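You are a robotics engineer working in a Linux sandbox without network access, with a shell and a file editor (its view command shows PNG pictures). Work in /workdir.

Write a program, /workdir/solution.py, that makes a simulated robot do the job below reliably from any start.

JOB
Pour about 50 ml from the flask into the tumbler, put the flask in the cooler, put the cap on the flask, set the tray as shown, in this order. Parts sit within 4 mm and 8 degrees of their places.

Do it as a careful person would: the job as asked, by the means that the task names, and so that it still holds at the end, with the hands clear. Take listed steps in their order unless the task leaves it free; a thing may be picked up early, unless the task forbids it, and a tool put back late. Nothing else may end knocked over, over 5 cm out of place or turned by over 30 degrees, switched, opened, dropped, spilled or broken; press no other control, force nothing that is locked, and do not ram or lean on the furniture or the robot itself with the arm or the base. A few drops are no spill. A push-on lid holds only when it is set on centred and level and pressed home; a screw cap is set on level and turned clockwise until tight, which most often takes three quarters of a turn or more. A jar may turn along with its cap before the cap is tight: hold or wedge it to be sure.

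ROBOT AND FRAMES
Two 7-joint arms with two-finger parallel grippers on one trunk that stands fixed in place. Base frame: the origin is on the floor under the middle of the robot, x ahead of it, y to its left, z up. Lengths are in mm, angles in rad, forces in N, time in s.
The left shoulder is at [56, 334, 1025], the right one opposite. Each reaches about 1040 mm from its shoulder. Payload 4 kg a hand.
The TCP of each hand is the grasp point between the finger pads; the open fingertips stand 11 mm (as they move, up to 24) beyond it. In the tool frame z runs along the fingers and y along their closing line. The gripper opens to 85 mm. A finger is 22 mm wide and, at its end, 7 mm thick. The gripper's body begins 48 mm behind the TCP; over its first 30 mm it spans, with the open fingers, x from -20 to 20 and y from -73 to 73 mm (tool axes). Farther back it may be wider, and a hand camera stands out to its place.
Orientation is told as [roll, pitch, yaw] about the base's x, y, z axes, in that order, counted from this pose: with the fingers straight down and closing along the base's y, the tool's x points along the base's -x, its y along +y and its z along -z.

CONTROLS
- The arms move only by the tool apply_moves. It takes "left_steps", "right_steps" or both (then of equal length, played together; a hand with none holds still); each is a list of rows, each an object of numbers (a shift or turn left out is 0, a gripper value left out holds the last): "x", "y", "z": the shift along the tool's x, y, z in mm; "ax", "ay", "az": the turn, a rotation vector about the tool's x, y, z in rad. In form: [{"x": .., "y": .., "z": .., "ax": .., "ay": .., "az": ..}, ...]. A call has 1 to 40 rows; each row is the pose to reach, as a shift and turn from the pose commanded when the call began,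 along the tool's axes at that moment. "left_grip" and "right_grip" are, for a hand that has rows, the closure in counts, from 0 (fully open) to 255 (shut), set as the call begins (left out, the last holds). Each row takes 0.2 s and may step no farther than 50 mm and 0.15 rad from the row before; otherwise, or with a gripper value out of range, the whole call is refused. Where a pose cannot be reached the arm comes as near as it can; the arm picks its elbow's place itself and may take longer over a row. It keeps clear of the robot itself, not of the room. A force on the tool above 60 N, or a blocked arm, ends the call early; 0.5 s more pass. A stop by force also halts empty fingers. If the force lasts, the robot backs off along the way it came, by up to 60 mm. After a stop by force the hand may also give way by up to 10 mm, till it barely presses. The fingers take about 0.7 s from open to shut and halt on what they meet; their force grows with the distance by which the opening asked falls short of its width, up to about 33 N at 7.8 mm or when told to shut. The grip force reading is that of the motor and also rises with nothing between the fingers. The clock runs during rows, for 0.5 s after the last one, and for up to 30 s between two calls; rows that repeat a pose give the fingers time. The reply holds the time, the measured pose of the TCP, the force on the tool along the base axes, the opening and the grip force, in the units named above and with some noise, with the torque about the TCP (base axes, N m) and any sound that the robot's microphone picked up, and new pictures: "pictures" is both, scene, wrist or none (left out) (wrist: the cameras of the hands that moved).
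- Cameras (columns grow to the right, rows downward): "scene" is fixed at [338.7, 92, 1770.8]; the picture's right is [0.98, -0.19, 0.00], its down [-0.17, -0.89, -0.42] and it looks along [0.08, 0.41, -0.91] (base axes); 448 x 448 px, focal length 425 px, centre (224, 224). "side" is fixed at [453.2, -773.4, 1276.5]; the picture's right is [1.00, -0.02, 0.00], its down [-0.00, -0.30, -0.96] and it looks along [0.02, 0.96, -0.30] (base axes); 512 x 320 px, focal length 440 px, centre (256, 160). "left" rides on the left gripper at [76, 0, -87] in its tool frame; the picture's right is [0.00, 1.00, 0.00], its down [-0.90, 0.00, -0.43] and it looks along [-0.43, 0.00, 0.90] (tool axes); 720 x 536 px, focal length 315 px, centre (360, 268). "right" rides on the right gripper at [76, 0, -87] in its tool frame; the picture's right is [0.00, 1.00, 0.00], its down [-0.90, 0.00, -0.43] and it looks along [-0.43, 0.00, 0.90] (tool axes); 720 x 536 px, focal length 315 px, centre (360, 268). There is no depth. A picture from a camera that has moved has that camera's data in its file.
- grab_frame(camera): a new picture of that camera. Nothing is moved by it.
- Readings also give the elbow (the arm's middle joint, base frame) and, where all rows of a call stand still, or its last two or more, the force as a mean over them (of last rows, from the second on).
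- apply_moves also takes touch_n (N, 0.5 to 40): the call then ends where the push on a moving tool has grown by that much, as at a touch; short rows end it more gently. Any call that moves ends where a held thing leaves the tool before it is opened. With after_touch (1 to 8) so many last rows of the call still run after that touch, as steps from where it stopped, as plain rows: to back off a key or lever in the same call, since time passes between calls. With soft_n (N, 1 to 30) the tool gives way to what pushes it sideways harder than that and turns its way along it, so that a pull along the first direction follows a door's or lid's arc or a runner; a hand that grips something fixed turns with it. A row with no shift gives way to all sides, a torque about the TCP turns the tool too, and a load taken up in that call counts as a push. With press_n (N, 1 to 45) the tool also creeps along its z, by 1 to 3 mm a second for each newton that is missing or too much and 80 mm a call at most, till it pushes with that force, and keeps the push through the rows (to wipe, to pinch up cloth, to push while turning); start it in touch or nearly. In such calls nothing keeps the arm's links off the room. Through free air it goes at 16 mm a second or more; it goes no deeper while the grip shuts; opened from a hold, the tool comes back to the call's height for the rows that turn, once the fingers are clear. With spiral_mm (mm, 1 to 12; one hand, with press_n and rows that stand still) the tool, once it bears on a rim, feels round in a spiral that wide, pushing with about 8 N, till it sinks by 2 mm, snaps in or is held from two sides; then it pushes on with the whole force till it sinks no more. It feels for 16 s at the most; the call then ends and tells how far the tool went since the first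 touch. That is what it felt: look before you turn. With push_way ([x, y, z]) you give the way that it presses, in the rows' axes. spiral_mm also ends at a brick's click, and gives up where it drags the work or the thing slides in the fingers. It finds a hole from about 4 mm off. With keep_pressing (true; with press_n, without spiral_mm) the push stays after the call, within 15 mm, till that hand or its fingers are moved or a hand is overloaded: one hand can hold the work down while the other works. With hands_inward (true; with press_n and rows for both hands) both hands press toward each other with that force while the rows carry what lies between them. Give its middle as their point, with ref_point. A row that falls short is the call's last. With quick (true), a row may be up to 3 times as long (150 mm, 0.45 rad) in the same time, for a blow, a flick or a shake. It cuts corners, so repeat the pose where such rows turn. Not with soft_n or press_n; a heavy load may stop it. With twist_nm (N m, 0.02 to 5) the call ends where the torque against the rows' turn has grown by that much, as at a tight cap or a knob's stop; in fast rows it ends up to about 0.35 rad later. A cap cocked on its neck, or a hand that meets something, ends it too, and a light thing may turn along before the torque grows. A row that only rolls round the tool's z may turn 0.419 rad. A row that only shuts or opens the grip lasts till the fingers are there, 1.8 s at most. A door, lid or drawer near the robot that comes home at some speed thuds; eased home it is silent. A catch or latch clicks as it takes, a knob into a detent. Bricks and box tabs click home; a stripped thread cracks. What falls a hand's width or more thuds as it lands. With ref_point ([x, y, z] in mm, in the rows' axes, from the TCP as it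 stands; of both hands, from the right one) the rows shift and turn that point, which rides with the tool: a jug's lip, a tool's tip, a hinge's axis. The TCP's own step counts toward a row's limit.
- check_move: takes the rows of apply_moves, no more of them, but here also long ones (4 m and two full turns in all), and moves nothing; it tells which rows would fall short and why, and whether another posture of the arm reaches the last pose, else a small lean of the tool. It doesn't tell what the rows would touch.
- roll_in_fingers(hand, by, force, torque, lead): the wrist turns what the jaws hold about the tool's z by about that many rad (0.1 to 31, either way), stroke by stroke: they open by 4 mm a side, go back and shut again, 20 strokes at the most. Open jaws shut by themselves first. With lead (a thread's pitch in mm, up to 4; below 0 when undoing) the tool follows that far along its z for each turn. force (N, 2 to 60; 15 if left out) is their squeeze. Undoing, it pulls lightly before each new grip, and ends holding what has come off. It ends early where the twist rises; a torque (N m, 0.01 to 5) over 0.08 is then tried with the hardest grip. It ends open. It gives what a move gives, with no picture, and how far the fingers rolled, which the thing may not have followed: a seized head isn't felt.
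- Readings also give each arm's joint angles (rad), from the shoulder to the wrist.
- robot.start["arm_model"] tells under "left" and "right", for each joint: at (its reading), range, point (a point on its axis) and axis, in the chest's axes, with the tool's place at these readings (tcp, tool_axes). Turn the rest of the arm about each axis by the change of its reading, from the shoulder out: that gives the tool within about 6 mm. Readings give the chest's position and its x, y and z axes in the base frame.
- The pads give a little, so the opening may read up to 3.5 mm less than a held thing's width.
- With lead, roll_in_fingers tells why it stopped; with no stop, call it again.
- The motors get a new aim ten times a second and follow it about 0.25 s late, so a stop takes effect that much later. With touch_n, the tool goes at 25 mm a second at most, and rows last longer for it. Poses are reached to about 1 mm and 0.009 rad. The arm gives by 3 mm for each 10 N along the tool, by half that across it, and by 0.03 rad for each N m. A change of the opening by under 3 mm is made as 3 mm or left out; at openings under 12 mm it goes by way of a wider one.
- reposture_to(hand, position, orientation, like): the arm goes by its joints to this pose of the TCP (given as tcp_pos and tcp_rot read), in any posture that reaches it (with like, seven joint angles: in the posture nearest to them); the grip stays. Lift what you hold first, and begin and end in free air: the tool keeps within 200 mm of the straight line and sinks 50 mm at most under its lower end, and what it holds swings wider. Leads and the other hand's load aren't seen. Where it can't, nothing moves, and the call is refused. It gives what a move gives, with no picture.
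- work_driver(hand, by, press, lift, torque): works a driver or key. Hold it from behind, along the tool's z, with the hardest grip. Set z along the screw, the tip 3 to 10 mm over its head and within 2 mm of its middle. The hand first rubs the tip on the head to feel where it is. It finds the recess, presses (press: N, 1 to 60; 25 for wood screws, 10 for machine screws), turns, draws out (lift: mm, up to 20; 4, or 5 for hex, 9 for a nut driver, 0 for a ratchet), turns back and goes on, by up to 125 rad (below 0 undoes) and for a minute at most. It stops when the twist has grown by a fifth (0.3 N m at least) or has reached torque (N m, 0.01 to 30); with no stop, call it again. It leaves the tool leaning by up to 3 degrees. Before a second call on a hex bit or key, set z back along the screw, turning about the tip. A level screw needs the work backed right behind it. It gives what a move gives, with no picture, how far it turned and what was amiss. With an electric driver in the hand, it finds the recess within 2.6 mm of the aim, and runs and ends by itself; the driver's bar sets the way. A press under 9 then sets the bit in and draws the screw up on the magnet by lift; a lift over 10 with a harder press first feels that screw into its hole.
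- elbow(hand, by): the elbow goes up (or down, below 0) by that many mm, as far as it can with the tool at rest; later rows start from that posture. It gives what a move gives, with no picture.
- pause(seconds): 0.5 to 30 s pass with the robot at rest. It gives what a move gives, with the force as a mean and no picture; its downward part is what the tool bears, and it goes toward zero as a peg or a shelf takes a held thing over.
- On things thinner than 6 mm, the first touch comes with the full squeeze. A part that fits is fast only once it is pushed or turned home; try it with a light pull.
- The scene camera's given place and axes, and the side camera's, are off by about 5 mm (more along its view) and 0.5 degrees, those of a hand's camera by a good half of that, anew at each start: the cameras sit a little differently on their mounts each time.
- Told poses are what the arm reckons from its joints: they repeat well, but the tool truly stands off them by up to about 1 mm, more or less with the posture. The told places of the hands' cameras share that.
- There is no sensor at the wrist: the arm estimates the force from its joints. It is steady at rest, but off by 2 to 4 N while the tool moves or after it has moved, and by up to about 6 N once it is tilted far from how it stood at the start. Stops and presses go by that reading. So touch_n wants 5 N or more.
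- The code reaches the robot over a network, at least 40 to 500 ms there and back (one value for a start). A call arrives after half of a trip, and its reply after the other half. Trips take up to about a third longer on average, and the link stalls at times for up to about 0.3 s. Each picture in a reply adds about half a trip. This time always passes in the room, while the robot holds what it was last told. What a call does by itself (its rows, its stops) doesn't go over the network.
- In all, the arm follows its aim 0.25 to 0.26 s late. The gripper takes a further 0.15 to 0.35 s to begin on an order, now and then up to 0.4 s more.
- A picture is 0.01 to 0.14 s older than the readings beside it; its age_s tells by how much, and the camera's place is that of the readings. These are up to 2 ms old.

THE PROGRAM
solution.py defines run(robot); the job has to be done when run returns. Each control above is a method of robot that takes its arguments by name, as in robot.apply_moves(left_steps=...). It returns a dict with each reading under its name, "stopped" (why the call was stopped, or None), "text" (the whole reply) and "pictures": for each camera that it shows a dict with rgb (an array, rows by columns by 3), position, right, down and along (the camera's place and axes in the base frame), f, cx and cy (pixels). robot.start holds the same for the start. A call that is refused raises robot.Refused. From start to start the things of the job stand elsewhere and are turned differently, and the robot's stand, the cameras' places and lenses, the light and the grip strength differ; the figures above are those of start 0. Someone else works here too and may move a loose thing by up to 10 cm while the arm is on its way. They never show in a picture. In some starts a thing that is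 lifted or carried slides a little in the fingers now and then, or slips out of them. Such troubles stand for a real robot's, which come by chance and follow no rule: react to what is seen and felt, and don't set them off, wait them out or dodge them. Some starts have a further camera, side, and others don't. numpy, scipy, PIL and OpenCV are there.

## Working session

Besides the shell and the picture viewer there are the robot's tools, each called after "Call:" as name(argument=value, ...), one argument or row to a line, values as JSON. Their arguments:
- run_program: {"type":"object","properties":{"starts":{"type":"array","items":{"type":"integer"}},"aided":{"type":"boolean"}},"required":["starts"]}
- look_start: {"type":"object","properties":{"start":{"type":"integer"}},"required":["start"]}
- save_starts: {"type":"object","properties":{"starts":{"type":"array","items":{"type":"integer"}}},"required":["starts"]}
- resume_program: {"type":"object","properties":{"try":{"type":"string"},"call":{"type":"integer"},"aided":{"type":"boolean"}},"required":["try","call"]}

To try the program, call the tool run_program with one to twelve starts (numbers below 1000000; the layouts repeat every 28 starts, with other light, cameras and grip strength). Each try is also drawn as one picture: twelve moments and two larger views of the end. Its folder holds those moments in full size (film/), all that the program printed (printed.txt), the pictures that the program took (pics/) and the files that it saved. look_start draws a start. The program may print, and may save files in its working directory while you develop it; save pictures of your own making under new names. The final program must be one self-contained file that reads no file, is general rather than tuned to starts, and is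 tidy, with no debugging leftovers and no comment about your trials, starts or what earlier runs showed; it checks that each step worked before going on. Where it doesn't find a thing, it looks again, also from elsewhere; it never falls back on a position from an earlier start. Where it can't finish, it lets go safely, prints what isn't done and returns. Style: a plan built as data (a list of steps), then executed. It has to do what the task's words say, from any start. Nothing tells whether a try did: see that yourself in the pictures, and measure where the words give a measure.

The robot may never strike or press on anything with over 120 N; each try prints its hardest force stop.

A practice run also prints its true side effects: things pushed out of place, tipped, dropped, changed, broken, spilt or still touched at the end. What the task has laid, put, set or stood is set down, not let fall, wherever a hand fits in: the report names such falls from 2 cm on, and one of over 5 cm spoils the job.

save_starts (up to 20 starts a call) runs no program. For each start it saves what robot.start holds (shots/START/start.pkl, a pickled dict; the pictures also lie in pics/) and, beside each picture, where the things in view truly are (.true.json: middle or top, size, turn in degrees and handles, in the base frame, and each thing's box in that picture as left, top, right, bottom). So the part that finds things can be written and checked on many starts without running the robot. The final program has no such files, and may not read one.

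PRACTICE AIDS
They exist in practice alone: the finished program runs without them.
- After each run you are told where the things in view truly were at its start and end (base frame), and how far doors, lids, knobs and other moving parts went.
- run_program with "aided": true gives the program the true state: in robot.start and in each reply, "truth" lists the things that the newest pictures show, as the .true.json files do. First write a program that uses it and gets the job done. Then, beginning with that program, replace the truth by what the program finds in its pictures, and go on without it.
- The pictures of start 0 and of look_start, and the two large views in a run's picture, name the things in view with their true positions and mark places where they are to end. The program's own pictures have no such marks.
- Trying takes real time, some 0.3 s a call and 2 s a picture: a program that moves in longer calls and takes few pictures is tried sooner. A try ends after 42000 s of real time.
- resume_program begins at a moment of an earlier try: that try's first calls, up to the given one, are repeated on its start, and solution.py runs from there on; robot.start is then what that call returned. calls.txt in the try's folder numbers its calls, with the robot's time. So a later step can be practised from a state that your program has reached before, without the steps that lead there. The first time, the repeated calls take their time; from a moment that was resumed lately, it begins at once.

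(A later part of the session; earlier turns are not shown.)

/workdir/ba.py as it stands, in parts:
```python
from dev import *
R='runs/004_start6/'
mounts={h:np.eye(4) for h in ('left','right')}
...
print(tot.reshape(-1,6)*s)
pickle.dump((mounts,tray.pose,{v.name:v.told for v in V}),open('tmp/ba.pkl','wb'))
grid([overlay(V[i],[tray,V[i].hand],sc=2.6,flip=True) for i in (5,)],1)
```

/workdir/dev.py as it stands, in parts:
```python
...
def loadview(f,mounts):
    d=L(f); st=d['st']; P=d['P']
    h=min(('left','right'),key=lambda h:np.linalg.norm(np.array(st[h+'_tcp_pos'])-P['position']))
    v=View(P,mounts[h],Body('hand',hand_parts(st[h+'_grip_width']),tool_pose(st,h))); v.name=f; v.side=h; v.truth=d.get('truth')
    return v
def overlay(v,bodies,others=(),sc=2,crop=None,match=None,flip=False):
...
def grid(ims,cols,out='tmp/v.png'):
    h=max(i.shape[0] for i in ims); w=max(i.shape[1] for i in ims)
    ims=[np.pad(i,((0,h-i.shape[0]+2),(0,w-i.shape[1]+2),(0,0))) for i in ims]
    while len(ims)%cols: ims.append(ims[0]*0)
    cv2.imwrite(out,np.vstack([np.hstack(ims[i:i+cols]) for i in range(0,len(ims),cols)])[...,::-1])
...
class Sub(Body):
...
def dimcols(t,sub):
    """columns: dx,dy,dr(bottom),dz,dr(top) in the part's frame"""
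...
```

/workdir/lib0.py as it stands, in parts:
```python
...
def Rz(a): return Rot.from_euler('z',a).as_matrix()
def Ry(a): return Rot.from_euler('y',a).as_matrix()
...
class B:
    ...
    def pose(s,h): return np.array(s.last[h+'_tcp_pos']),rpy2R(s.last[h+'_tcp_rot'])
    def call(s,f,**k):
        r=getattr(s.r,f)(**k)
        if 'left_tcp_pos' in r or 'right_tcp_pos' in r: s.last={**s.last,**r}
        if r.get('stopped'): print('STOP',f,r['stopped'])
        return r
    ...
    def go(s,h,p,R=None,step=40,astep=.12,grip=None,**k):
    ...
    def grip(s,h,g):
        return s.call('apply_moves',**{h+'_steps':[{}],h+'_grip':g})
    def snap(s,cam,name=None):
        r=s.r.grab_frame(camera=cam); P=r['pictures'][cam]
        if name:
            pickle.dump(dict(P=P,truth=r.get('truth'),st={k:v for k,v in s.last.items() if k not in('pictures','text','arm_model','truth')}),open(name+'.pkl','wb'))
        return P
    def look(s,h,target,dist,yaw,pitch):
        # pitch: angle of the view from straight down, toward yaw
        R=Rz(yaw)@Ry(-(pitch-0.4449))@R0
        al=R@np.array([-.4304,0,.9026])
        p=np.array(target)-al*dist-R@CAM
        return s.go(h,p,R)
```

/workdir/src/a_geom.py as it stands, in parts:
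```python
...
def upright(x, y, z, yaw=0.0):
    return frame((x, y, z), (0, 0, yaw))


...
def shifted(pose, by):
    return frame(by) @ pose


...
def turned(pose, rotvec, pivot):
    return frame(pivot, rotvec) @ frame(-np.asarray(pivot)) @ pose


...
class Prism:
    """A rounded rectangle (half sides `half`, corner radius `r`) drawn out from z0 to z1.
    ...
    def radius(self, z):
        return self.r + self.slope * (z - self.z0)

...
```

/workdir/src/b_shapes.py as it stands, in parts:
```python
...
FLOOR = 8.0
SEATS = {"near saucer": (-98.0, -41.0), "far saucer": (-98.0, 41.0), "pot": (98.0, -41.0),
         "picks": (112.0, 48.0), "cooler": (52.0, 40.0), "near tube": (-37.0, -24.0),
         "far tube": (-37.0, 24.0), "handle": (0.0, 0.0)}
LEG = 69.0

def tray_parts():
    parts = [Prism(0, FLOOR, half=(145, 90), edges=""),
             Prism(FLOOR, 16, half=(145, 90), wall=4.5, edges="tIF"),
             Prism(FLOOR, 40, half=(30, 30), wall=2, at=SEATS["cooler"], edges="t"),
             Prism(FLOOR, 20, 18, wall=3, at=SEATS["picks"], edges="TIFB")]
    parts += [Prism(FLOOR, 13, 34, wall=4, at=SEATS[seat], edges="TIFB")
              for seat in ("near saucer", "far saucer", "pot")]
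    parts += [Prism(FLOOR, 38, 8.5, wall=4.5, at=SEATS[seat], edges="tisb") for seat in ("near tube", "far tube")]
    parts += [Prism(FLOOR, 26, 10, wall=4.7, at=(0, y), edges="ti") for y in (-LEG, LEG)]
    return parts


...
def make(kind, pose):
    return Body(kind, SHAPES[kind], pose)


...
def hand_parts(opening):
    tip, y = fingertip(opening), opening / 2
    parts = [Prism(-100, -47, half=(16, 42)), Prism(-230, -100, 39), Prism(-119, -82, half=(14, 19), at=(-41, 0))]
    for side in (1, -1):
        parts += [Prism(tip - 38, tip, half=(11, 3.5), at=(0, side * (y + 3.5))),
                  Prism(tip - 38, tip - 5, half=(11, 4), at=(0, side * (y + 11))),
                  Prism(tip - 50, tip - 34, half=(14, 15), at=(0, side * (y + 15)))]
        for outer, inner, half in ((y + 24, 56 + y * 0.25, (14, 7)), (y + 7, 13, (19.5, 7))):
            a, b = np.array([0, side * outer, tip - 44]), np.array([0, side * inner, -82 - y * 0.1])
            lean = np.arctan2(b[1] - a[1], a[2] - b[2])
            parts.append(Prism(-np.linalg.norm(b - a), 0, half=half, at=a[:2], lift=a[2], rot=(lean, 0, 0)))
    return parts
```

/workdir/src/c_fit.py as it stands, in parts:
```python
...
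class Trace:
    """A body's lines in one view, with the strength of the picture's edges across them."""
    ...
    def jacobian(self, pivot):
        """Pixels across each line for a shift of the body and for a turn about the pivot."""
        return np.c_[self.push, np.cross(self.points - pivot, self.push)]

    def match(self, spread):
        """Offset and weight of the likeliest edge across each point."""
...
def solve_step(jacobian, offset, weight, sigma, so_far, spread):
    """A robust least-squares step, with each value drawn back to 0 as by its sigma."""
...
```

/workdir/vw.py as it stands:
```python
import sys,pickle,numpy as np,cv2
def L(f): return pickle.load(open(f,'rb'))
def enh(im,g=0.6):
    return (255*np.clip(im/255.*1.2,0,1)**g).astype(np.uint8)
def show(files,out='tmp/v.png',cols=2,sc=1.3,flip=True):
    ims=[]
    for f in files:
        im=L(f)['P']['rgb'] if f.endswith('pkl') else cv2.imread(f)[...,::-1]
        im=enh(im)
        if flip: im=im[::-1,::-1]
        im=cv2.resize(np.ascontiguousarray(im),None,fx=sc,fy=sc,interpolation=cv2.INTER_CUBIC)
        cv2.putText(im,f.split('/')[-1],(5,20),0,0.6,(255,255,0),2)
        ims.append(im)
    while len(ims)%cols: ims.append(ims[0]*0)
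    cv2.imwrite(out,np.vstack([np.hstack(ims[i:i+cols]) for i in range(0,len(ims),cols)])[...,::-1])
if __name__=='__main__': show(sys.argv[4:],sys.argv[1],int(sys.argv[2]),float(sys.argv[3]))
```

```bash
cd /workdir; python3 - <<'E'
import re
s=open('src/b_shapes.py').read()
s=s.replace('"pot": (98.0, -41.0)','"pot": (100.0, -40.0)').replace('(112.0, 48.0)','(115.0, 48.0)').replace('LEG = 69.0','LEG = 68.0')
s=s.replace('Prism(FLOOR, 16, half=(145, 90), wall=4.5','Prism(FLOOR, 17, half=(145, 90), wall=5').replace('half=(30, 30), wall=2','half=(31, 31), wall=3')
s=s.replace('20, 18, wall=3','20, 17.7, wall=3.4').replace('13, 34, wall=4','13, 34.4, wall=4.5').replace('38, 8.5, wall=4.5','36, 8.85, wall=4.95').replace('26, 10, wall=4.7','26, 9.95, wall=4.5')
s=s.replace('lean = np.arctan2(b[1] - a[1], a[2] - b[2])','lean = np.arctan2(b[1] - a[1], a[2] - b[2])')
open('src/b_shapes.py','w').write(s)
E
python3 ba.py | tail -16 | head -4; cat > ba3.py <<'E'
from dev import *
import sys
R='runs/004_start6/'
mounts,tp,told=pickle.load(open('tmp/ba.pkl','rb'))
V=[loadview(f,mounts) for f in sorted(glob.glob(R+'[ot][rlb]?.pkl'))+glob.glob('runs/003_start6/[trl]?.pkl')+glob.glob('runs/003_start6/a*.pkl')]
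tray=make('tray',tp)
P={'saucer':(622,163,0),'cup':(877,244,0),'tumbler':(628,-246,0),'pot':(713,-255,0),'lid':(820,-383,0),'picks':(626,-388,0),'cap':(564,-432,0),'stirrer':(609,261,5),'handle':(632,302,5),'block':(632,284,0)}
B={k:make(k,upright(p[0],p[1],740+p[2],np.radians(-89))) for k,p in P.items()}
for v in V:
    if v.name in told: v.told=told[v.name]
ims=[]
for k in sys.argv[1:]:
    b=B[k]; oth=[x for x in B.values() if x is not b]
    vs=[v for v in V if np.linalg.norm(v.eye-b.pos)<(330 if k not in('handle','block','stirrer') else 400) and len(Trace(v,b,oth,3))>40]
    vs.sort(key=lambda v:np.linalg.norm(v.eye-b.pos))
    for it in range(2):
      names=[]
      def col(n):
        if n not in names: names.append(n)
        return names.index(n)
      N0=6+3*len(vs); Js,O,W=[],[],[]
      for i,v in enumerate(vs):
        for j,part in enumerate(b.parts):
          for code in part.edges:
            sub=Sub(b,j,code); t=Trace(v,sub,oth,6)
            if not len(t): continue
            o,w=t.match(2); J=np.zeros((len(t),N0+60)); J[:,:6]=t.jacobian(b.pos); J[:,6+3*i:9+3*i]=t.push
            dx,dy,dr,dz,u=dimcols(t,sub); c=code.lower()
            if c in 'if': J[:,N0+col((j,'ri'))]=dr
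            elif part.slope: J[:,N0+col((j,'r0'))]=dr*(1-u); J[:,N0+col((j,'r1'))]=dr*u
            else: J[:,N0+col((j,'r0'))]=dr
            if c in 'ti': J[:,N0+col((j,'z1'))]=dz
            if c in 'fb' and part.z0!=0: J[:,N0+col((j,'z0'))]=dz
            if k=='handle': J[:,N0+col((j,'y'))]=dy
            Js.append(J);O.append(o);W.append(w)
      J=np.vstack(Js)[:,:N0+len(names)];o=np.concatenate(O);w=np.concatenate(W)
      sig=np.r_[[2,2,0,0,0,.02],[.25]*3*len(vs),[3]*len(names)]; st=np.zeros(len(sig))
      for sp in (4,3,2,1.5,1,1): st+=solve_step(J,o-J@st,w,sig,st,sp)[0]
      b.pose=shifted(turned(b.pose,st[3:6],b.pos),st[:3])
    print(k,len(vs),b.pos,'res %.2f'%np.median(np.abs(o-J@st)))
    for j,p in enumerate(b.parts):
        base={'r0':p.r,'r1':p.radius(p.z1),'ri':p.r-(p.wall or 0),'z1':p.z1,'z0':p.z0,'y':0}
        print('  ',j,{n[1]:round(float(base[n[1]]+st[N0+q]),2) for q,n in enumerate(names) if n[0]==j})
    ims+=[overlay(v,[b],oth,sc=4 if k not in('handle','block','stirrer') else 2,crop=460,flip=True) for v in vs[:2]]
grid(ims,4)
E
python3 ba3.py saucer cup tumbler pot lid picks cap stirrer
```

```text
1 0.13840240240097046 0.9973746612466124
[[-0.11  2.24  4.01  0.13 -0.17 -0.34]
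 [-1.03 -0.61 -1.31 -0.21 -0.13 -0.22]
 [-0.6   0.37  0.    0.    0.    0.04]
saucer 9 [621.2  163.33 740.  ] res 0.19
   0 {'r0': 28.68}
   1 {'r0': 28.76, 'z1': 15.51, 'ri': 25.47}
cup 1 [877.53 244.25 740.  ] res 0.15
   0 {'r0': 22.6, 'r1': 27.31, 'z1': 67.62}
tumbler 9 [ 626.91 -245.37  740.  ] res 0.36
   0 {}
   1 {'r0': 26.48, 'z1': 65.6, 'z0': 56.91}
   2 {}
pot 9 [ 712.51 -254.87  740.  ] res 0.27
   0 {'r0': 28.51, 'z1': 35.92, 'ri': 25.37}
lid 2 [ 819.49 -382.6   740.  ] res 0.15
   0 {}
   1 {'r0': 28.59, 'z1': 11.35, 'z0': 6.58}
   2 {'r0': 5.79}
   3 {'r0': 8.68, 'z1': 29.95}
picks 5 [ 625.73 -388.17  740.  ] res 0.35
   0 {'r0': 13.53, 'z1': 39.16}
   1 {}
cap 4 [ 563.78 -432.42  740.  ] res 0.14
   0 {'r0': 18.39, 'z1': 16.33}
stirrer 7 [608.   261.45 745.  ] res 0.20
   0 {'r0': 3.24}
   1 {'r0': 6.11, 'z1': 106.34, 'z0': 87.74}
```

View /workdir/tmp/v.png

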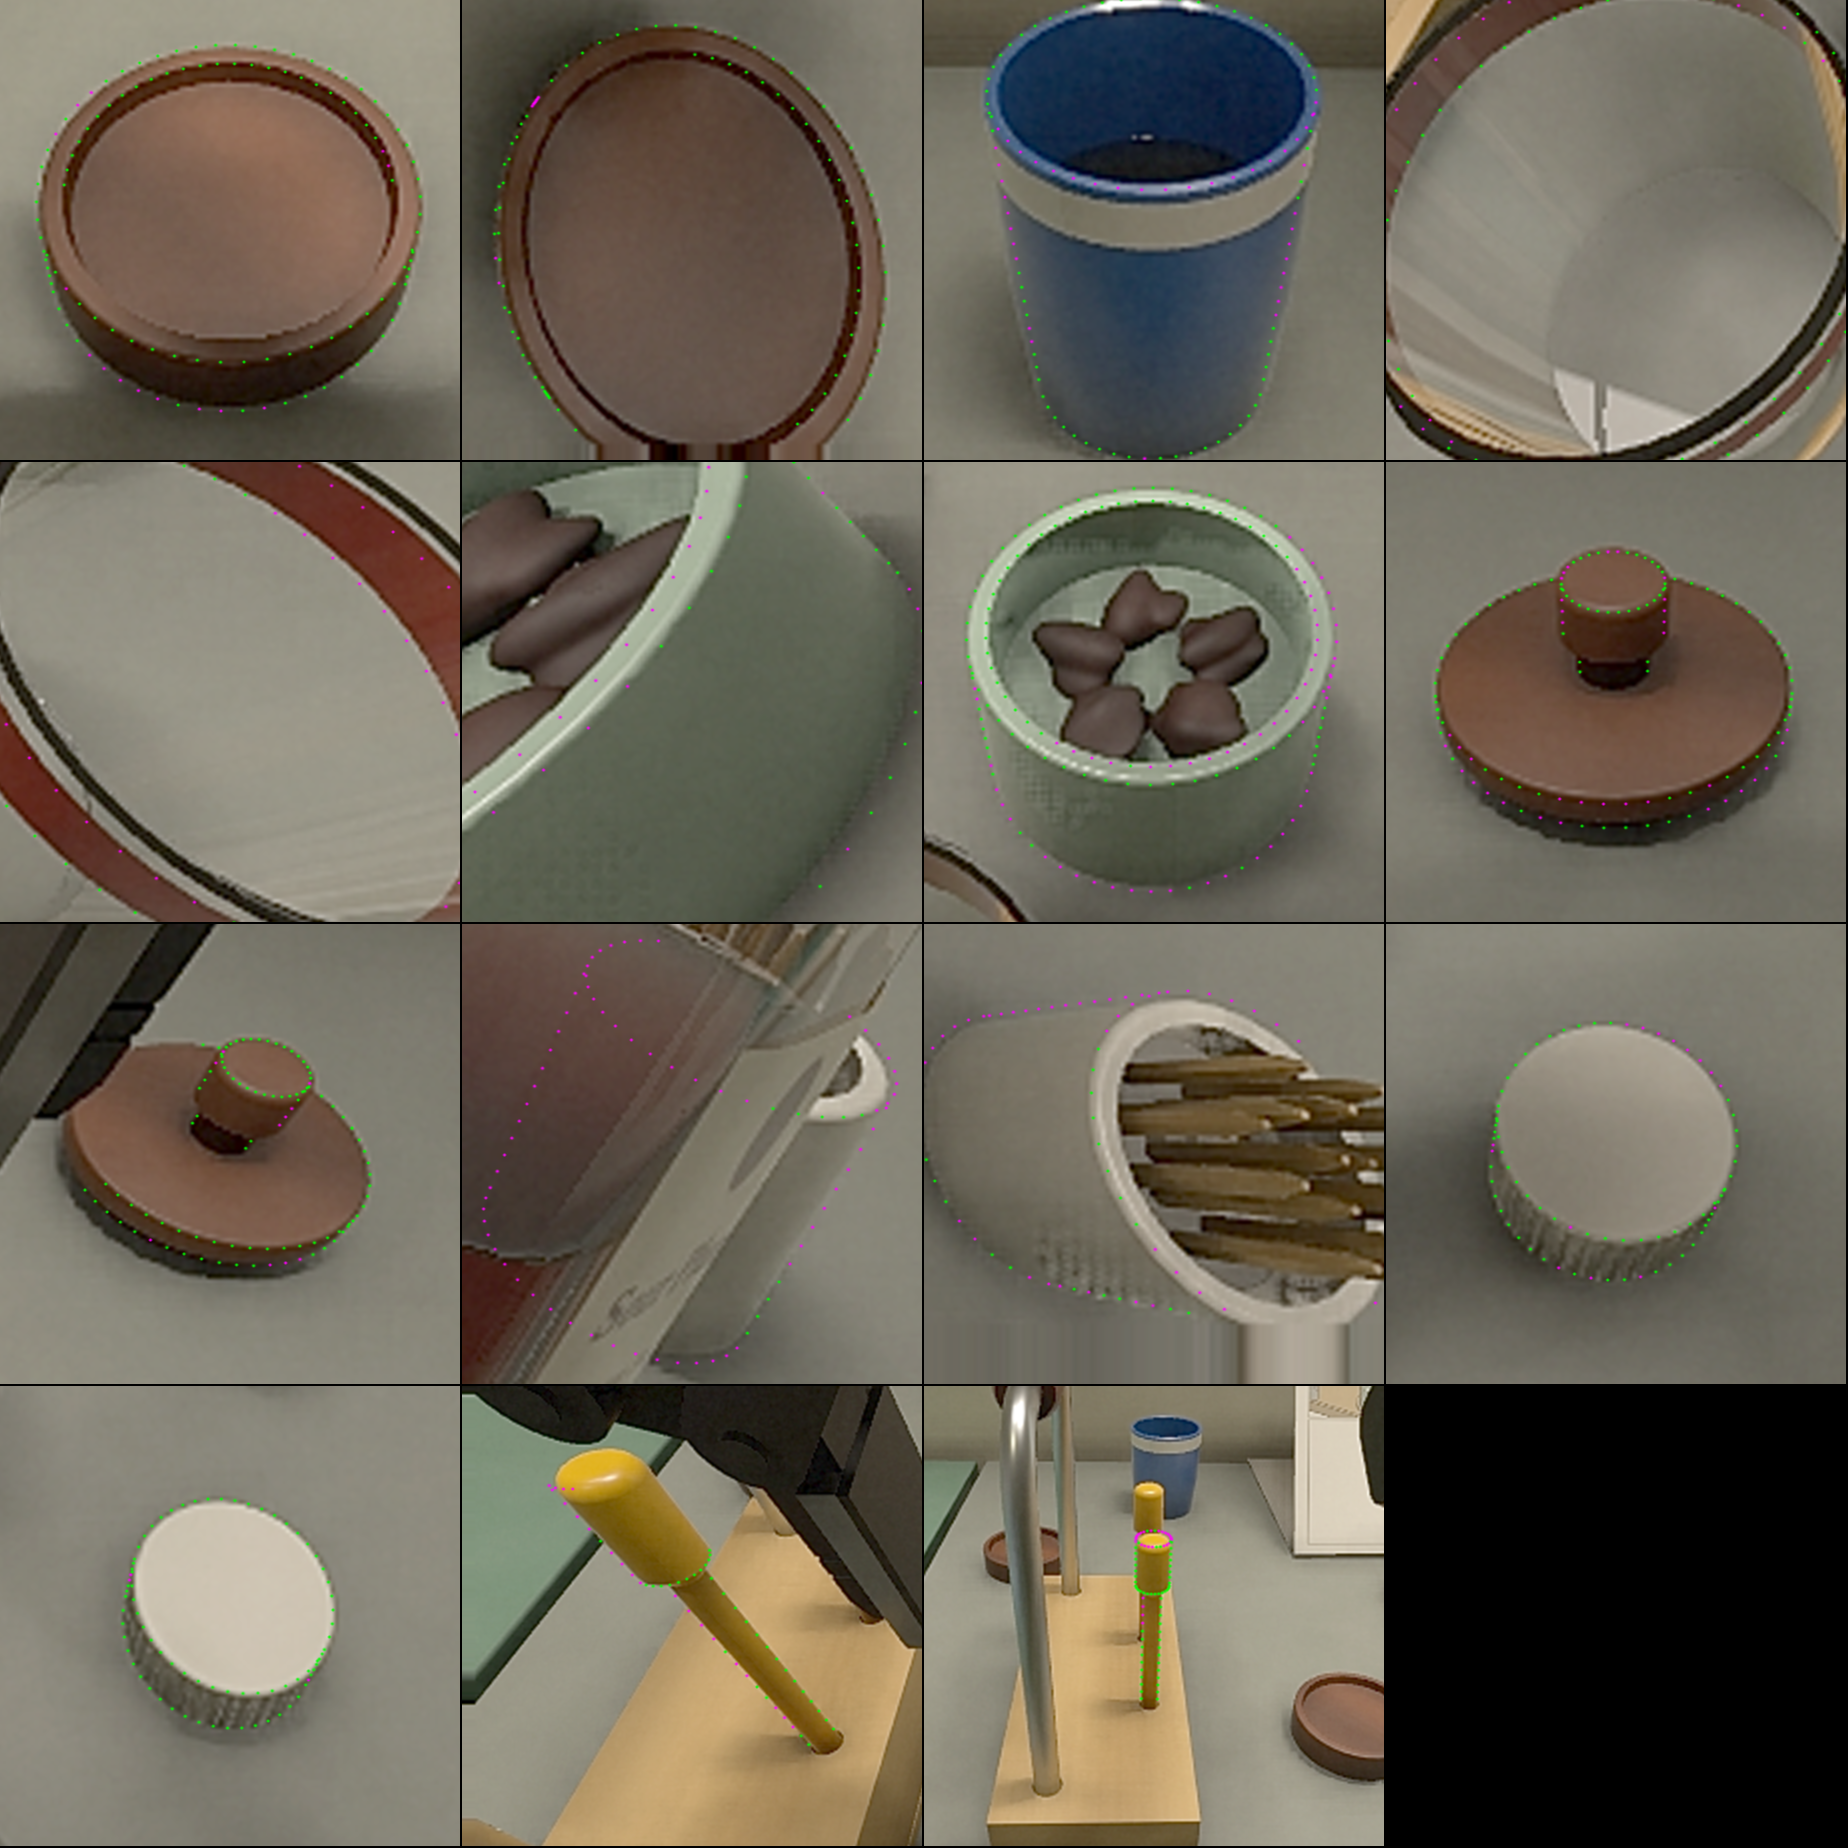

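```bash
cd /workdir; cat >> lib0.py <<'E'
def HR(heading,lean): return Rz(np.radians(heading))@Ry(-np.radians(lean))@np.diag([1.,-1,-1])
def rowsof(b,h,poses):
    p0,Rc=b.pose(h)
    return [dict(zip(['x','y','z','ax','ay','az'],map(float,np.r_[Rc.T@(p-p0),Rot.from_matrix(Rc.T@R).as_rotvec()]))) for p,R in poses]
def path(b,h,poses,**k):
    for i in range(0,len(poses),16):
        r=b.call('apply_moves',**{h+'_steps':rowsof(b,h,poses[i:i+16])},**k)
    e=np.linalg.norm(b.pose(h)[0]-poses[-1][0])
    if e>2: print('path short',e)
    return r
def info(b,h,tag=''):
    l=b.last; print(tag,l['time_s'],l[h+'_tcp_pos'],'F',l[h+'_wrist_force'],'T',l[h+'_wrist_torque'],'w',l[h+'_grip_width'],l[h+'_grip_force'],'q',np.round(l[h+'_joint angles'],2).tolist(),'el',l[h+'_elbow'])
def tru(r,name): return [t for t in r['truth'] if t['name']==name]
E
cat > ex3.py <<'E'
def run(robot):
    b=B(robot); h='right'
    path(b,h,[(np.array([435+i*3,-325,1100.]),HR(180+i*151/24,0)) for i in range(1,25)]); info(b,h)
    R=HR(-29,45); g=np.array([556,-337.5,820.])
    b.go(h,g-R[:,2]*70+[0,0,110],R); info(b,h); b.snap(h,'f0')
    b.go(h,g-R[:,2]*70,R,grip=30); info(b,h); b.snap(h,'f1')
    b.go(h,g,R,step=20); b.snap(h,'f2')
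    b.grip(h,255); info(b,h,'closed')
    b.go(h,g+[0,0,100],R,step=25); info(b,h); b.snap(h,'f3')
    b.look('left',[628,-246,790],260,-1.45,1.15); b.snap('left','fl')
    lipl=np.array([12.5,0,58.]); tb=np.array([628,-246,808.]); hd=60
    def P(th,hd,up):
        Rf=Rz(np.radians(hd))@Ry(np.radians(th)); lip=tb+[0,0,up]-Rz(np.radians(hd))@[8,0,0]
        return lip-Rf@lipl,HR(hd,45-th)
    b.go(h,*P(45,hd,75),step=20,astep=.07); info(b,h); b.snap(h,'f4')
    path(b,h,[P(t,hd,75-(t-45)*4) for t in range(46,61)]); info(b,h)
    for th in range(62,86,2):
        path(b,h,[P(th-1,hd,15),P(th,hd,15)])
        r=b.call('pause',seconds=3)
        info(b,h,th); b.snap('left',f'p{th}'); print(tru(robot.grab_frame(camera='scene'),'flask'),[k for k in r if 'sound' in k or 'hear' in k])
        if th in(70,78): b.snap(h,f'ph{th}')
        if th==82: break
    print(r['text'])
    path(b,h,[P(t,hd,15+max(0,66-t)*3) for t in range(80,44,-3)]); b.snap(h,'f5'); b.snap('left','fl2')
    print(tru(robot.grab_frame(camera='left'),'tumbler'))
E
cat lib0.py ex3.py > solution.py
```

```text
(no output)
```

Call:
run_program(
  starts=[6],
  aided=true,
)

```text
start 6: the program crashed; ended at 3 s after 2 calls; force stops 0; side effects: none; picture: runs/005_start6/film.png
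truly, at the start (base frame, mm): flask middle [556.0, -338.0, 809.0], turned -29.0 degrees; tumbler middle [628.0, -246.0, 774.0], turned -86.0 degrees; cooler top [710.0, -97.0, 748.0], turned 90.0 degrees; bamboo drinks tray middle [670.0, -45.0, 760.0], turned -90.0 degrees; wooden saucer middle [784.0, 342.0, 748.0], turned 72.0 degrees; wooden saucer middle [622.0, 163.0, 748.0], turned 46.0 degrees; blue tea cup middle [877.0, 244.0, 774.0], turned 139.0 degrees; drink stirrer middle [609.0, 261.0, 799.0], turned -89.0 degrees; drink stirrer middle [657.0, 262.0, 799.0], turned -89.0 degrees; smoked plum pot middle [713.0, -255.0, 758.0], turned 93.0 degrees; toothpick pot middle [626.0, -388.0, 769.0], turned -37.0 degrees; wooden pot lid middle [820.0, -383.0, 755.0], turned 74.0 degrees; carrying handle middle [632.0, 302.0, 833.0], turned -89.0 degrees; folded blue t-shirt middle [485.0, 536.0, 770.0], turned -89.0 degrees; folded white t-shirt middle [491.0, 542.0, 750.0], turned -91.0 degrees; pink t-shirt middle [495.0, 807.0, 770.0], its own corners (two of the hem, then the upper outer ends) [[441.0, 791.0, 741.0], [453.0, 853.0, 741.0], [477.0, 903.0, 741.0], [539.0, 790.0, 741.0]], the middle of its top edge [483.0, 858.0, 773.0], 21% lying open
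truly, at the end (base frame, mm): flask middle [556.0, -338.0, 809.0], turned -29.0 degrees; tumbler middle [628.0, -246.0, 774.0], turned -86.0 degrees; cooler top [710.0, -97.0, 748.0], turned 90.0 degrees; bamboo drinks tray middle [670.0, -45.0, 760.0], turned -90.0 degrees; wooden saucer middle [784.0, 342.0, 748.0], turned 72.0 degrees; wooden saucer middle [622.0, 163.0, 748.0], turned 46.0 degrees; blue tea cup middle [877.0, 244.0, 774.0], turned 139.0 degrees; drink stirrer middle [609.0, 261.0, 799.0], turned -89.0 degrees; drink stirrer middle [657.0, 262.0, 799.0], turned -89.0 degrees; smoked plum pot middle [713.0, -255.0, 758.0], turned 93.0 degrees; toothpick pot middle [626.0, -388.0, 769.0], turned -37.0 degrees; wooden pot lid middle [820.0, -383.0, 755.0], turned 74.0 degrees; carrying handle middle [632.0, 302.0, 833.0], turned -89.0 degrees; folded blue t-shirt middle [485.0, 536.0, 770.0], turned -89.0 degrees; folded white t-shirt middle [491.0, 542.0, 750.0], turned -91.0 degrees; pink t-shirt middle [495.0, 807.0, 770.0], its own corners (two of the hem, then the upper outer ends) [[441.0, 791.0, 741.0], [453.0, 853.0, 741.0], [477.0, 903.0, 741.0], [539.0, 790.0, 741.0]], the middle of its top edge [483.0, 858.0, 773.0], 21% lying open
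Traceback (most recent call last):
  File "solution.py", line 63, in run
    path(b,h,[(np.array([435+i*3,-325,1100.]),HR(180+i*151/24,0)) for i in range(1,25)]); info(b,h)
    ~~~~^^^^^^^^^^^^^^^^^^^^^^^^^^^^^^^^^^^^^^^^^^^^^^^^^^^^^^^^^^^^^^^^^^^^^^^^^^^^^^^^
  File "solution.py", line 54, in path
    r=b.call('apply_moves',**{h+'_steps':rowsof(b,h,poses[i:i+16])},**k)
  File "solution.py", line 15, in call
    r=getattr(s.r,f)(**k)
Refused: row 1 steps farther than a row can; nothing moved
```

```bash
cd /workdir; cat runs/005*/printed.txt | cut -c1-230
```

```text
Traceback (most recent call last):
  File "solution.py", line 63, in run
    path(b,h,[(np.array([435+i*3,-325,1100.]),HR(180+i*151/24,0)) for i in range(1,25)]); info(b,h)
    ~~~~^^^^^^^^^^^^^^^^^^^^^^^^^^^^^^^^^^^^^^^^^^^^^^^^^^^^^^^^^^^^^^^^^^^^^^^^^^^^^^^^
  File "solution.py", line 54, in path
    r=b.call('apply_moves',**{h+'_steps':rowsof(b,h,poses[i:i+16])},**k)
  File "solution.py", line 15, in call
    r=getattr(s.r,f)(**k)
Refused: row 1 steps farther than a row can; nothing moved
```

```bash
cd /workdir; sed -i 's/HR(180+i\*151\/24,0)) for i in range(1,25)/HR(180-i*209\/32,0)) for i in range(1,33)/' ex3.py; cat lib0.py ex3.py > solution.py
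```

```text
(no output)
```

Call:
run_program(
  starts=[6],
  aided=true,
)

```text
start 6: the program ran to its end; ended at 111 s after 66 calls; force stops 0; side effects: dt bottle is still touched; picture: runs/006_start6/film.png
truly, at the start (base frame, mm): flask middle [556.0, -338.0, 809.0], turned -29.0 degrees; tumbler middle [628.0, -246.0, 774.0], turned -86.0 degrees; cooler top [710.0, -97.0, 748.0], turned 90.0 degrees; bamboo drinks tray middle [670.0, -45.0, 760.0], turned -90.0 degrees; wooden saucer middle [784.0, 342.0, 748.0], turned 72.0 degrees; wooden saucer middle [622.0, 163.0, 748.0], turned 46.0 degrees; blue tea cup middle [877.0, 244.0, 774.0], turned 139.0 degrees; drink stirrer middle [609.0, 261.0, 799.0], turned -89.0 degrees; drink stirrer middle [657.0, 262.0, 799.0], turned -89.0 degrees; smoked plum pot middle [713.0, -255.0, 758.0], turned 93.0 degrees; toothpick pot middle [626.0, -388.0, 769.0], turned -37.0 degrees; wooden pot lid middle [820.0, -383.0, 755.0], turned 74.0 degrees; carrying handle middle [632.0, 302.0, 833.0], turned -89.0 degrees; folded blue t-shirt middle [485.0, 536.0, 770.0], turned -89.0 degrees; folded white t-shirt middle [491.0, 542.0, 750.0], turned -91.0 degrees; pink t-shirt middle [495.0, 807.0, 770.0], its own corners (two of the hem, then the upper outer ends) [[441.0, 791.0, 741.0], [453.0, 853.0, 741.0], [477.0, 903.0, 741.0], [539.0, 790.0, 741.0]], the middle of its top edge [483.0, 858.0, 773.0], 21% lying open
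truly, at the end (base frame, mm): flask middle [595.0, -305.0, 842.0], turned 60.0 degrees; tumbler middle [628.0, -245.0, 774.0], turned -86.0 degrees; cooler top [710.0, -97.0, 748.0], turned 90.0 degrees; bamboo drinks tray middle [670.0, -45.0, 760.0], turned -90.0 degrees; wooden saucer middle [784.0, 342.0, 748.0], turned 72.0 degrees; wooden saucer middle [622.0, 163.0, 748.0], turned 46.0 degrees; blue tea cup middle [877.0, 244.0, 774.0], turned 139.0 degrees; drink stirrer middle [609.0, 261.0, 799.0], turned -89.0 degrees; drink stirrer middle [657.0, 262.0, 799.0], turned -89.0 degrees; smoked plum pot middle [713.0, -255.0, 758.0], turned 93.0 degrees; toothpick pot middle [626.0, -388.0, 769.0], turned -37.0 degrees; wooden pot lid middle [820.0, -383.0, 755.0], turned 74.0 degrees; carrying handle middle [632.0, 302.0, 833.0], turned -89.0 degrees; cap middle [564.0, -432.0, 748.0], turned 85.0 degrees; handle divider middle [610.0, -545.0, 809.0], turned -90.0 degrees; slotted stand middle [610.0, -545.0, 752.0], turned -90.0 degrees
0, 138.0], 'yaw': 60.0, 'tilt': 72, 'foot_top_z': [768.0, 858.0]}] []
74 80.1 [594.5, -304.2, 819.0] F [-0.2, -0.5, -0.9] T [-0.02, -0.06, -0.06] w 48.1 42.1 q [-0.02, 1.12, -0.67, 1.05, 0.86, 1.63, 0.4] el [436.9, -345.9, 1211.2]
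[{'name': 'flask', 'centre': [589.0, -314.0, 815.0], 'size': [50.0, 50.0, 138.0], 'yaw': 61.0, 'tilt': 74, 'foot_top_z': [772.0, 858.0]}] []
76 86.1 [594.1, -304.4, 821.3] F [-0.2, -0.5, -1.1] T [0.09, -0.2, -0.16] w 48.1 42.0 q [-0.0, 1.13, -0.66, 1.04, 0.87, 1.65, 0.4] el [438.0, -336.9, 1209.1]
[{'name': 'flask', 'centre': [589.0, -314.0, 818.0], 'size': [50.0, 50.0, 138.0], 'yaw': 59.0, 'tilt': 76, 'foot_top_z': [776.0, 859.0]}] []
78 92.2 [594.6, -304.7, 823.2] F [-0.9, -0.2, -1.1] T [0.01, -0.16, -0.1] w 48.1 41.9 q [0.02, 1.14, -0.64, 1.0, 0.87, 1.7, 0.41] el [441.9, -328.1, 1201.9]
[{'name': 'flask', 'centre': [589.0, -315.0, 820.0], 'size': [50.0, 50.0, 138.0], 'yaw': 60.0, 'tilt': 78, 'foot_top_z': [781.0, 859.0]}] []
80 98.8 [594.2, -304.2, 824.9] F [0.0, -1.5, -1.4] T [0.2, -0.23, -0.09] w 48.1 42.1 q [0.05, 1.16, -0.62, 0.96, 0.88, 1.74, 0.42] el [445.0, -318.0, 1195.1]
[{'name': 'flask', 'centre': [589.0, -314.0, 822.0], 'size': [50.0, 50.0, 138.0], 'yaw': 59.0, 'tilt': 80, 'foot_top_z': [786.0, 859.0]}] []
82 104.9 [594.7, -304.1, 827.6] F [0.4, -0.7, -1.7] T [0.2, -0.04, -0.24] w 48.1 42.1 q [0.07, 1.18, -0.61, 0.92, 0.88, 1.77, 0.44] el [447.2, -310.9, 1188.9]
[{'name': 'flask', 'centre': [589.0, -314.0, 825.0], 'size': [50.0, 50.0, 138.0], 'yaw': 62.0, 'tilt': 82, 'foot_top_z': [790.0, 860.0]}] []
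time_s: 104.9
left_tcp_pos: [612.9, -123.7, 879.1]
left_tcp_rot: [0.0, -0.707, -1.45]
left_wrist_force: [-0.1, 0.1, 0.8]
left_mean force: [-0.04, 0.06, 0.73]
left_wrist_torque: [-0.02, 0.18, 0.4]
left_grip_width: 85.1
left_grip_force: 0.1
left_joint angles: [0.386, 0.894, -0.117, 1.276, -0.787, 0.726, -1.595]
left_elbow: [364.9, 212.0, 1289.1]
right_tcp_pos: [594.7, -304.1, 827.6]
right_tcp_rot: [-0.007, -0.641, -2.089]
right_wrist_force: [0.4, -0.7, -1.7]
right_mean force: [0.39, -0.75, -1.66]
right_wrist_torque: [0.2, -0.04, -0.24]
right_grip_width: 48.1
right_grip_force: 42.1
right_joint angles: [0.066, 1.178, -0.614, 0.923, 0.883, 1.773, 0.44]
right_elbow: [447.2, -310.9, 1188.9]
chest position: [-0.3, 0.0, 1024.7]
chest axes: [[1.0, 0.0, 0.0], [0.0, 1.0, 0.0], [0.0, 0.0, 1.0]]
[{'name': 'tumbler', 'centre': [628.0, -245.0, 774.0], 'size': [54.0, 53.0, 68.0], 'yaw': -86.0, 'tilt': 0, 'foot_top_z': [740.0, 808.0]}]
```

```bash
cd /workdir; cat runs/006*/printed.txt | cut -c1-230 | head -60
```

```text
 7.9 [530.2, -325.4, 1100.6] F [0.6, -0.1, 0.4] T [-0.02, 0.11, -0.12] w 85.1 0.1 q [-0.28, 0.42, -0.47, 1.2, 0.18, 1.57, -0.66] el [220.9, -382.0, 1409.9]
 10.7 [512.7, -313.9, 980.0] F [0.2, -3.0, 0.9] T [0.23, 0.01, 0.23] w 85.1 0.1 q [0.29, 0.21, -0.17, 2.23, 1.34, 0.67, -2.06] el [144.1, -310.9, 1436.9]
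 13.5 [513.2, -313.0, 869.3] F [-0.5, -2.1, 1.4] T [0.24, 0.08, 0.15] w 75.2 0.1 q [0.23, 0.53, -0.27, 2.35, 1.89, 0.78, -2.71] el [268.1, -287.1, 1388.1]
closed 19.0 [555.3, -337.0, 820.5] F [0.0, -1.3, 0.9] T [0.16, 0.02, -0.06] w 48.1 42.4 q [0.13, 0.71, -0.25, 2.28, 2.12, 0.82, -2.83] el [331.9, -301.1, 1344.0]
 21.4 [556.1, -337.9, 919.0] F [0.0, -2.3, -0.8] T [0.37, 0.15, 0.14] w 48.1 42.3 q [0.16, 0.42, -0.19, 2.22, 1.71, 0.63, -2.36] el [227.8, -308.0, 1410.1]
 33.6 [599.5, -296.8, 851.7] F [-1.2, -0.5, -1.4] T [0.14, -0.22, -0.11] w 48.1 42.4 q [-0.4, 0.93, -0.91, 1.41, 0.76, 1.18, 0.44] el [364.8, -467.0, 1280.1]
 38.0 [596.4, -301.3, 804.3] F [0.6, 0.0, -1.2] T [0.15, -0.07, -0.13] w 48.1 42.5 q [-0.19, 1.04, -0.77, 1.28, 0.85, 1.35, 0.36] el [413.1, -406.0, 1241.1]
62 43.0 [595.3, -302.5, 807.6] F [-1.1, 0.2, -1.0] T [0.16, -0.24, -0.11] w 48.1 42.5 q [-0.17, 1.05, -0.76, 1.25, 0.84, 1.4, 0.37] el [417.0, -399.9, 1237.1]
[{'name': 'flask', 'centre': [590.0, -311.0, 801.0], 'size': [50.0, 50.0, 138.0], 'yaw': 60.0, 'tilt': 62, 'foot_top_z': [747.0, 856.0]}] []
64 49.1 [595.1, -303.4, 808.3] F [-0.7, 0.2, -2.6] T [0.01, -0.14, -0.17] w 48.1 42.0 q [-0.15, 1.06, -0.75, 1.23, 0.85, 1.42, 0.37] el [419.0, -390.9, 1234.8]
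[{'name': 'flask', 'centre': [590.0, -313.0, 803.0], 'size': [50.0, 50.0, 138.0], 'yaw': 60.0, 'tilt': 64, 'foot_top_z': [750.0, 856.0]}] []
66 55.2 [594.4, -302.6, 811.0] F [-0.9, -0.2, -1.2] T [0.05, -0.35, 0.01] w 48.1 41.8 q [-0.12, 1.07, -0.73, 1.19, 0.85, 1.47, 0.37] el [423.9, -380.9, 1230.9]
[{'name': 'flask', 'centre': [589.0, -312.0, 806.0], 'size': [50.0, 50.0, 138.0], 'yaw': 60.0, 'tilt': 66, 'foot_top_z': [755.0, 856.0]}] []
68 61.2 [595.1, -303.4, 813.1] F [-0.7, -0.6, -1.7] T [0.11, -0.17, -0.01] w 48.1 42.0 q [-0.09, 1.08, -0.72, 1.16, 0.85, 1.51, 0.38] el [427.0, -370.8, 1226.1]
[{'name': 'flask', 'centre': [590.0, -313.0, 808.0], 'size': [50.0, 50.0, 138.0], 'yaw': 60.0, 'tilt': 68, 'foot_top_z': [759.0, 857.0]}] []
70 67.4 [594.7, -304.3, 814.9] F [-1.6, 0.7, -1.1] T [-0.04, -0.27, -0.06] w 48.1 42.5 q [-0.07, 1.09, -0.7, 1.13, 0.86, 1.54, 0.38] el [430.0, -364.0, 1223.0]
[{'name': 'flask', 'centre': [589.0, -314.0, 810.0], 'size': [50.0, 50.0, 138.0], 'yaw': 60.0, 'tilt': 70, 'foot_top_z': [763.0, 857.0]}] []
72 74.1 [594.4, -303.6, 816.9] F [-1.0, -0.5, -1.5] T [0.02, -0.23, -0.17] w 48.1 42.0 q [-0.04, 1.1, -0.69, 1.1, 0.86, 1.59, 0.39] el [433.1, -352.8, 1216.9]
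[{'name': 'flask', 'centre': [589.0, -314.0, 813.0], 'size': [50.0, 50.0, 138.0], 'yaw': 60.0, 'tilt': 72, 'foot_top_z': [768.0, 858.0]}] []
74 80.1 [594.5, -304.2, 819.0] F [-0.2, -0.5, -0.9] T [-0.02, -0.06, -0.06] w 48.1 42.1 q [-0.02, 1.12, -0.67, 1.05, 0.86, 1.63, 0.4] el [436.9, -345.9, 1211.2]
[{'name': 'flask', 'centre': [589.0, -314.0, 815.0], 'size': [50.0, 50.0, 138.0], 'yaw': 61.0, 'tilt': 74, 'foot_top_z': [772.0, 858.0]}] []
76 86.1 [594.1, -304.4, 821.3] F [-0.2, -0.5, -1.1] T [0.09, -0.2, -0.16] w 48.1 42.0 q [-0.0, 1.13, -0.66, 1.04, 0.87, 1.65, 0.4] el [438.0, -336.9, 1209.1]
[{'name': 'flask', 'centre': [589.0, -314.0, 818.0], 'size': [50.0, 50.0, 138.0], 'yaw': 59.0, 'tilt': 76, 'foot_top_z': [776.0, 859.0]}] []
78 92.2 [594.6, -304.7, 823.2] F [-0.9, -0.2, -1.1] T [0.01, -0.16, -0.1] w 48.1 41.9 q [0.02, 1.14, -0.64, 1.0, 0.87, 1.7, 0.41] el [441.9, -328.1, 1201.9]
[{'name': 'flask', 'centre': [589.0, -315.0, 820.0], 'size': [50.0, 50.0, 138.0], 'yaw': 60.0, 'tilt': 78, 'foot_top_z': [781.0, 859.0]}] []
80 98.8 [594.2, -304.2, 824.9] F [0.0, -1.5, -1.4] T [0.2, -0.23, -0.09] w 48.1 42.1 q [0.05, 1.16, -0.62, 0.96, 0.88, 1.74, 0.42] el [445.0, -318.0, 1195.1]
[{'name': 'flask', 'centre': [589.0, -314.0, 822.0], 'size': [50.0, 50.0, 138.0], 'yaw': 59.0, 'tilt': 80, 'foot_top_z': [786.0, 859.0]}] []
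82 104.9 [594.7, -304.1, 827.6] F [0.4, -0.7, -1.7] T [0.2, -0.04, -0.24] w 48.1 42.1 q [0.07, 1.18, -0.61, 0.92, 0.88, 1.77, 0.44] el [447.2, -310.9, 1188.9]
[{'name': 'flask', 'centre': [589.0, -314.0, 825.0], 'size': [50.0, 50.0, 138.0], 'yaw': 62.0, 'tilt': 82, 'foot_top_z': [790.0, 860.0]}] []
time_s: 104.9
left_tcp_pos: [612.9, -123.7, 879.1]
left_tcp_rot: [0.0, -0.707, -1.45]
left_wrist_force: [-0.1, 0.1, 0.8]
left_mean force: [-0.04, 0.06, 0.73]
left_wrist_torque: [-0.02, 0.18, 0.4]
left_grip_width: 85.1
left_grip_force: 0.1
left_joint angles: [0.386, 0.894, -0.117, 1.276, -0.787, 0.726, -1.595]
left_elbow: [364.9, 212.0, 1289.1]
right_tcp_pos: [594.7, -304.1, 827.6]
right_tcp_rot: [-0.007, -0.641, -2.089]
right_wrist_force: [0.4, -0.7, -1.7]
right_mean force: [0.39, -0.75, -1.66]
right_wrist_torque: [0.2, -0.04, -0.24]
right_grip_width: 48.1
right_grip_force: 42.1
right_joint angles: [0.066, 1.178, -0.614, 0.923, 0.883, 1.773, 0.44]
right_elbow: [447.2, -310.9, 1188.9]
chest position: [-0.3, 0.0, 1024.7]
chest axes: [[1.0, 0.0, 0.0], [0.0, 1.0, 0.0], [0.0, 0.0, 1.0]]
[{'name': 'tumbler', 'centre': [628.0, -245.0, 774.0], 'size': [54.0, 53.0, 68.0], 'yaw': -86.0, 'tilt': 0, 'foot_top_z': [740.0, 808.0]}]
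```

```bash
cd /workdir; R=runs/006_start6; ls -l --time-style=full-iso $R/*.pkl | awk '{print $7,$9}' | sort | head -5; python3 - <<'E'
from vw import *
R='runs/006_start6/'
ims=[]
for n in ['p%d'%t for t in range(66,84,2)]+['fl2']:
    im=enh(L(R+n+'.pkl')['P']['rgb'])[::-1,::-1][130:350,270:450]
    im=cv2.resize(im,None,fx=2,fy=2,interpolation=cv2.INTER_CUBIC); cv2.putText(im,n,(5,20),0,.6,(255,255,0),2); ims.append(im)
cv2.imwrite('tmp/v.png',np.vstack([np.hstack(ims[:5]),np.hstack(ims[5:])])[...,::-1])
show([R+n+'.pkl' for n in ('f1','f2','f3','f4','ph78','f5')],'tmp/v2.png',3,.85,False)
E
```

```text
00:29:56.844260104 runs/006_start6/f0.pkl
00:29:59.273805662 runs/006_start6/f1.pkl
00:30:01.813936629 runs/006_start6/f2.pkl
00:30:10.041592484 runs/006_start6/f3.pkl
00:30:19.316799648 runs/006_start6/fl.pkl
```

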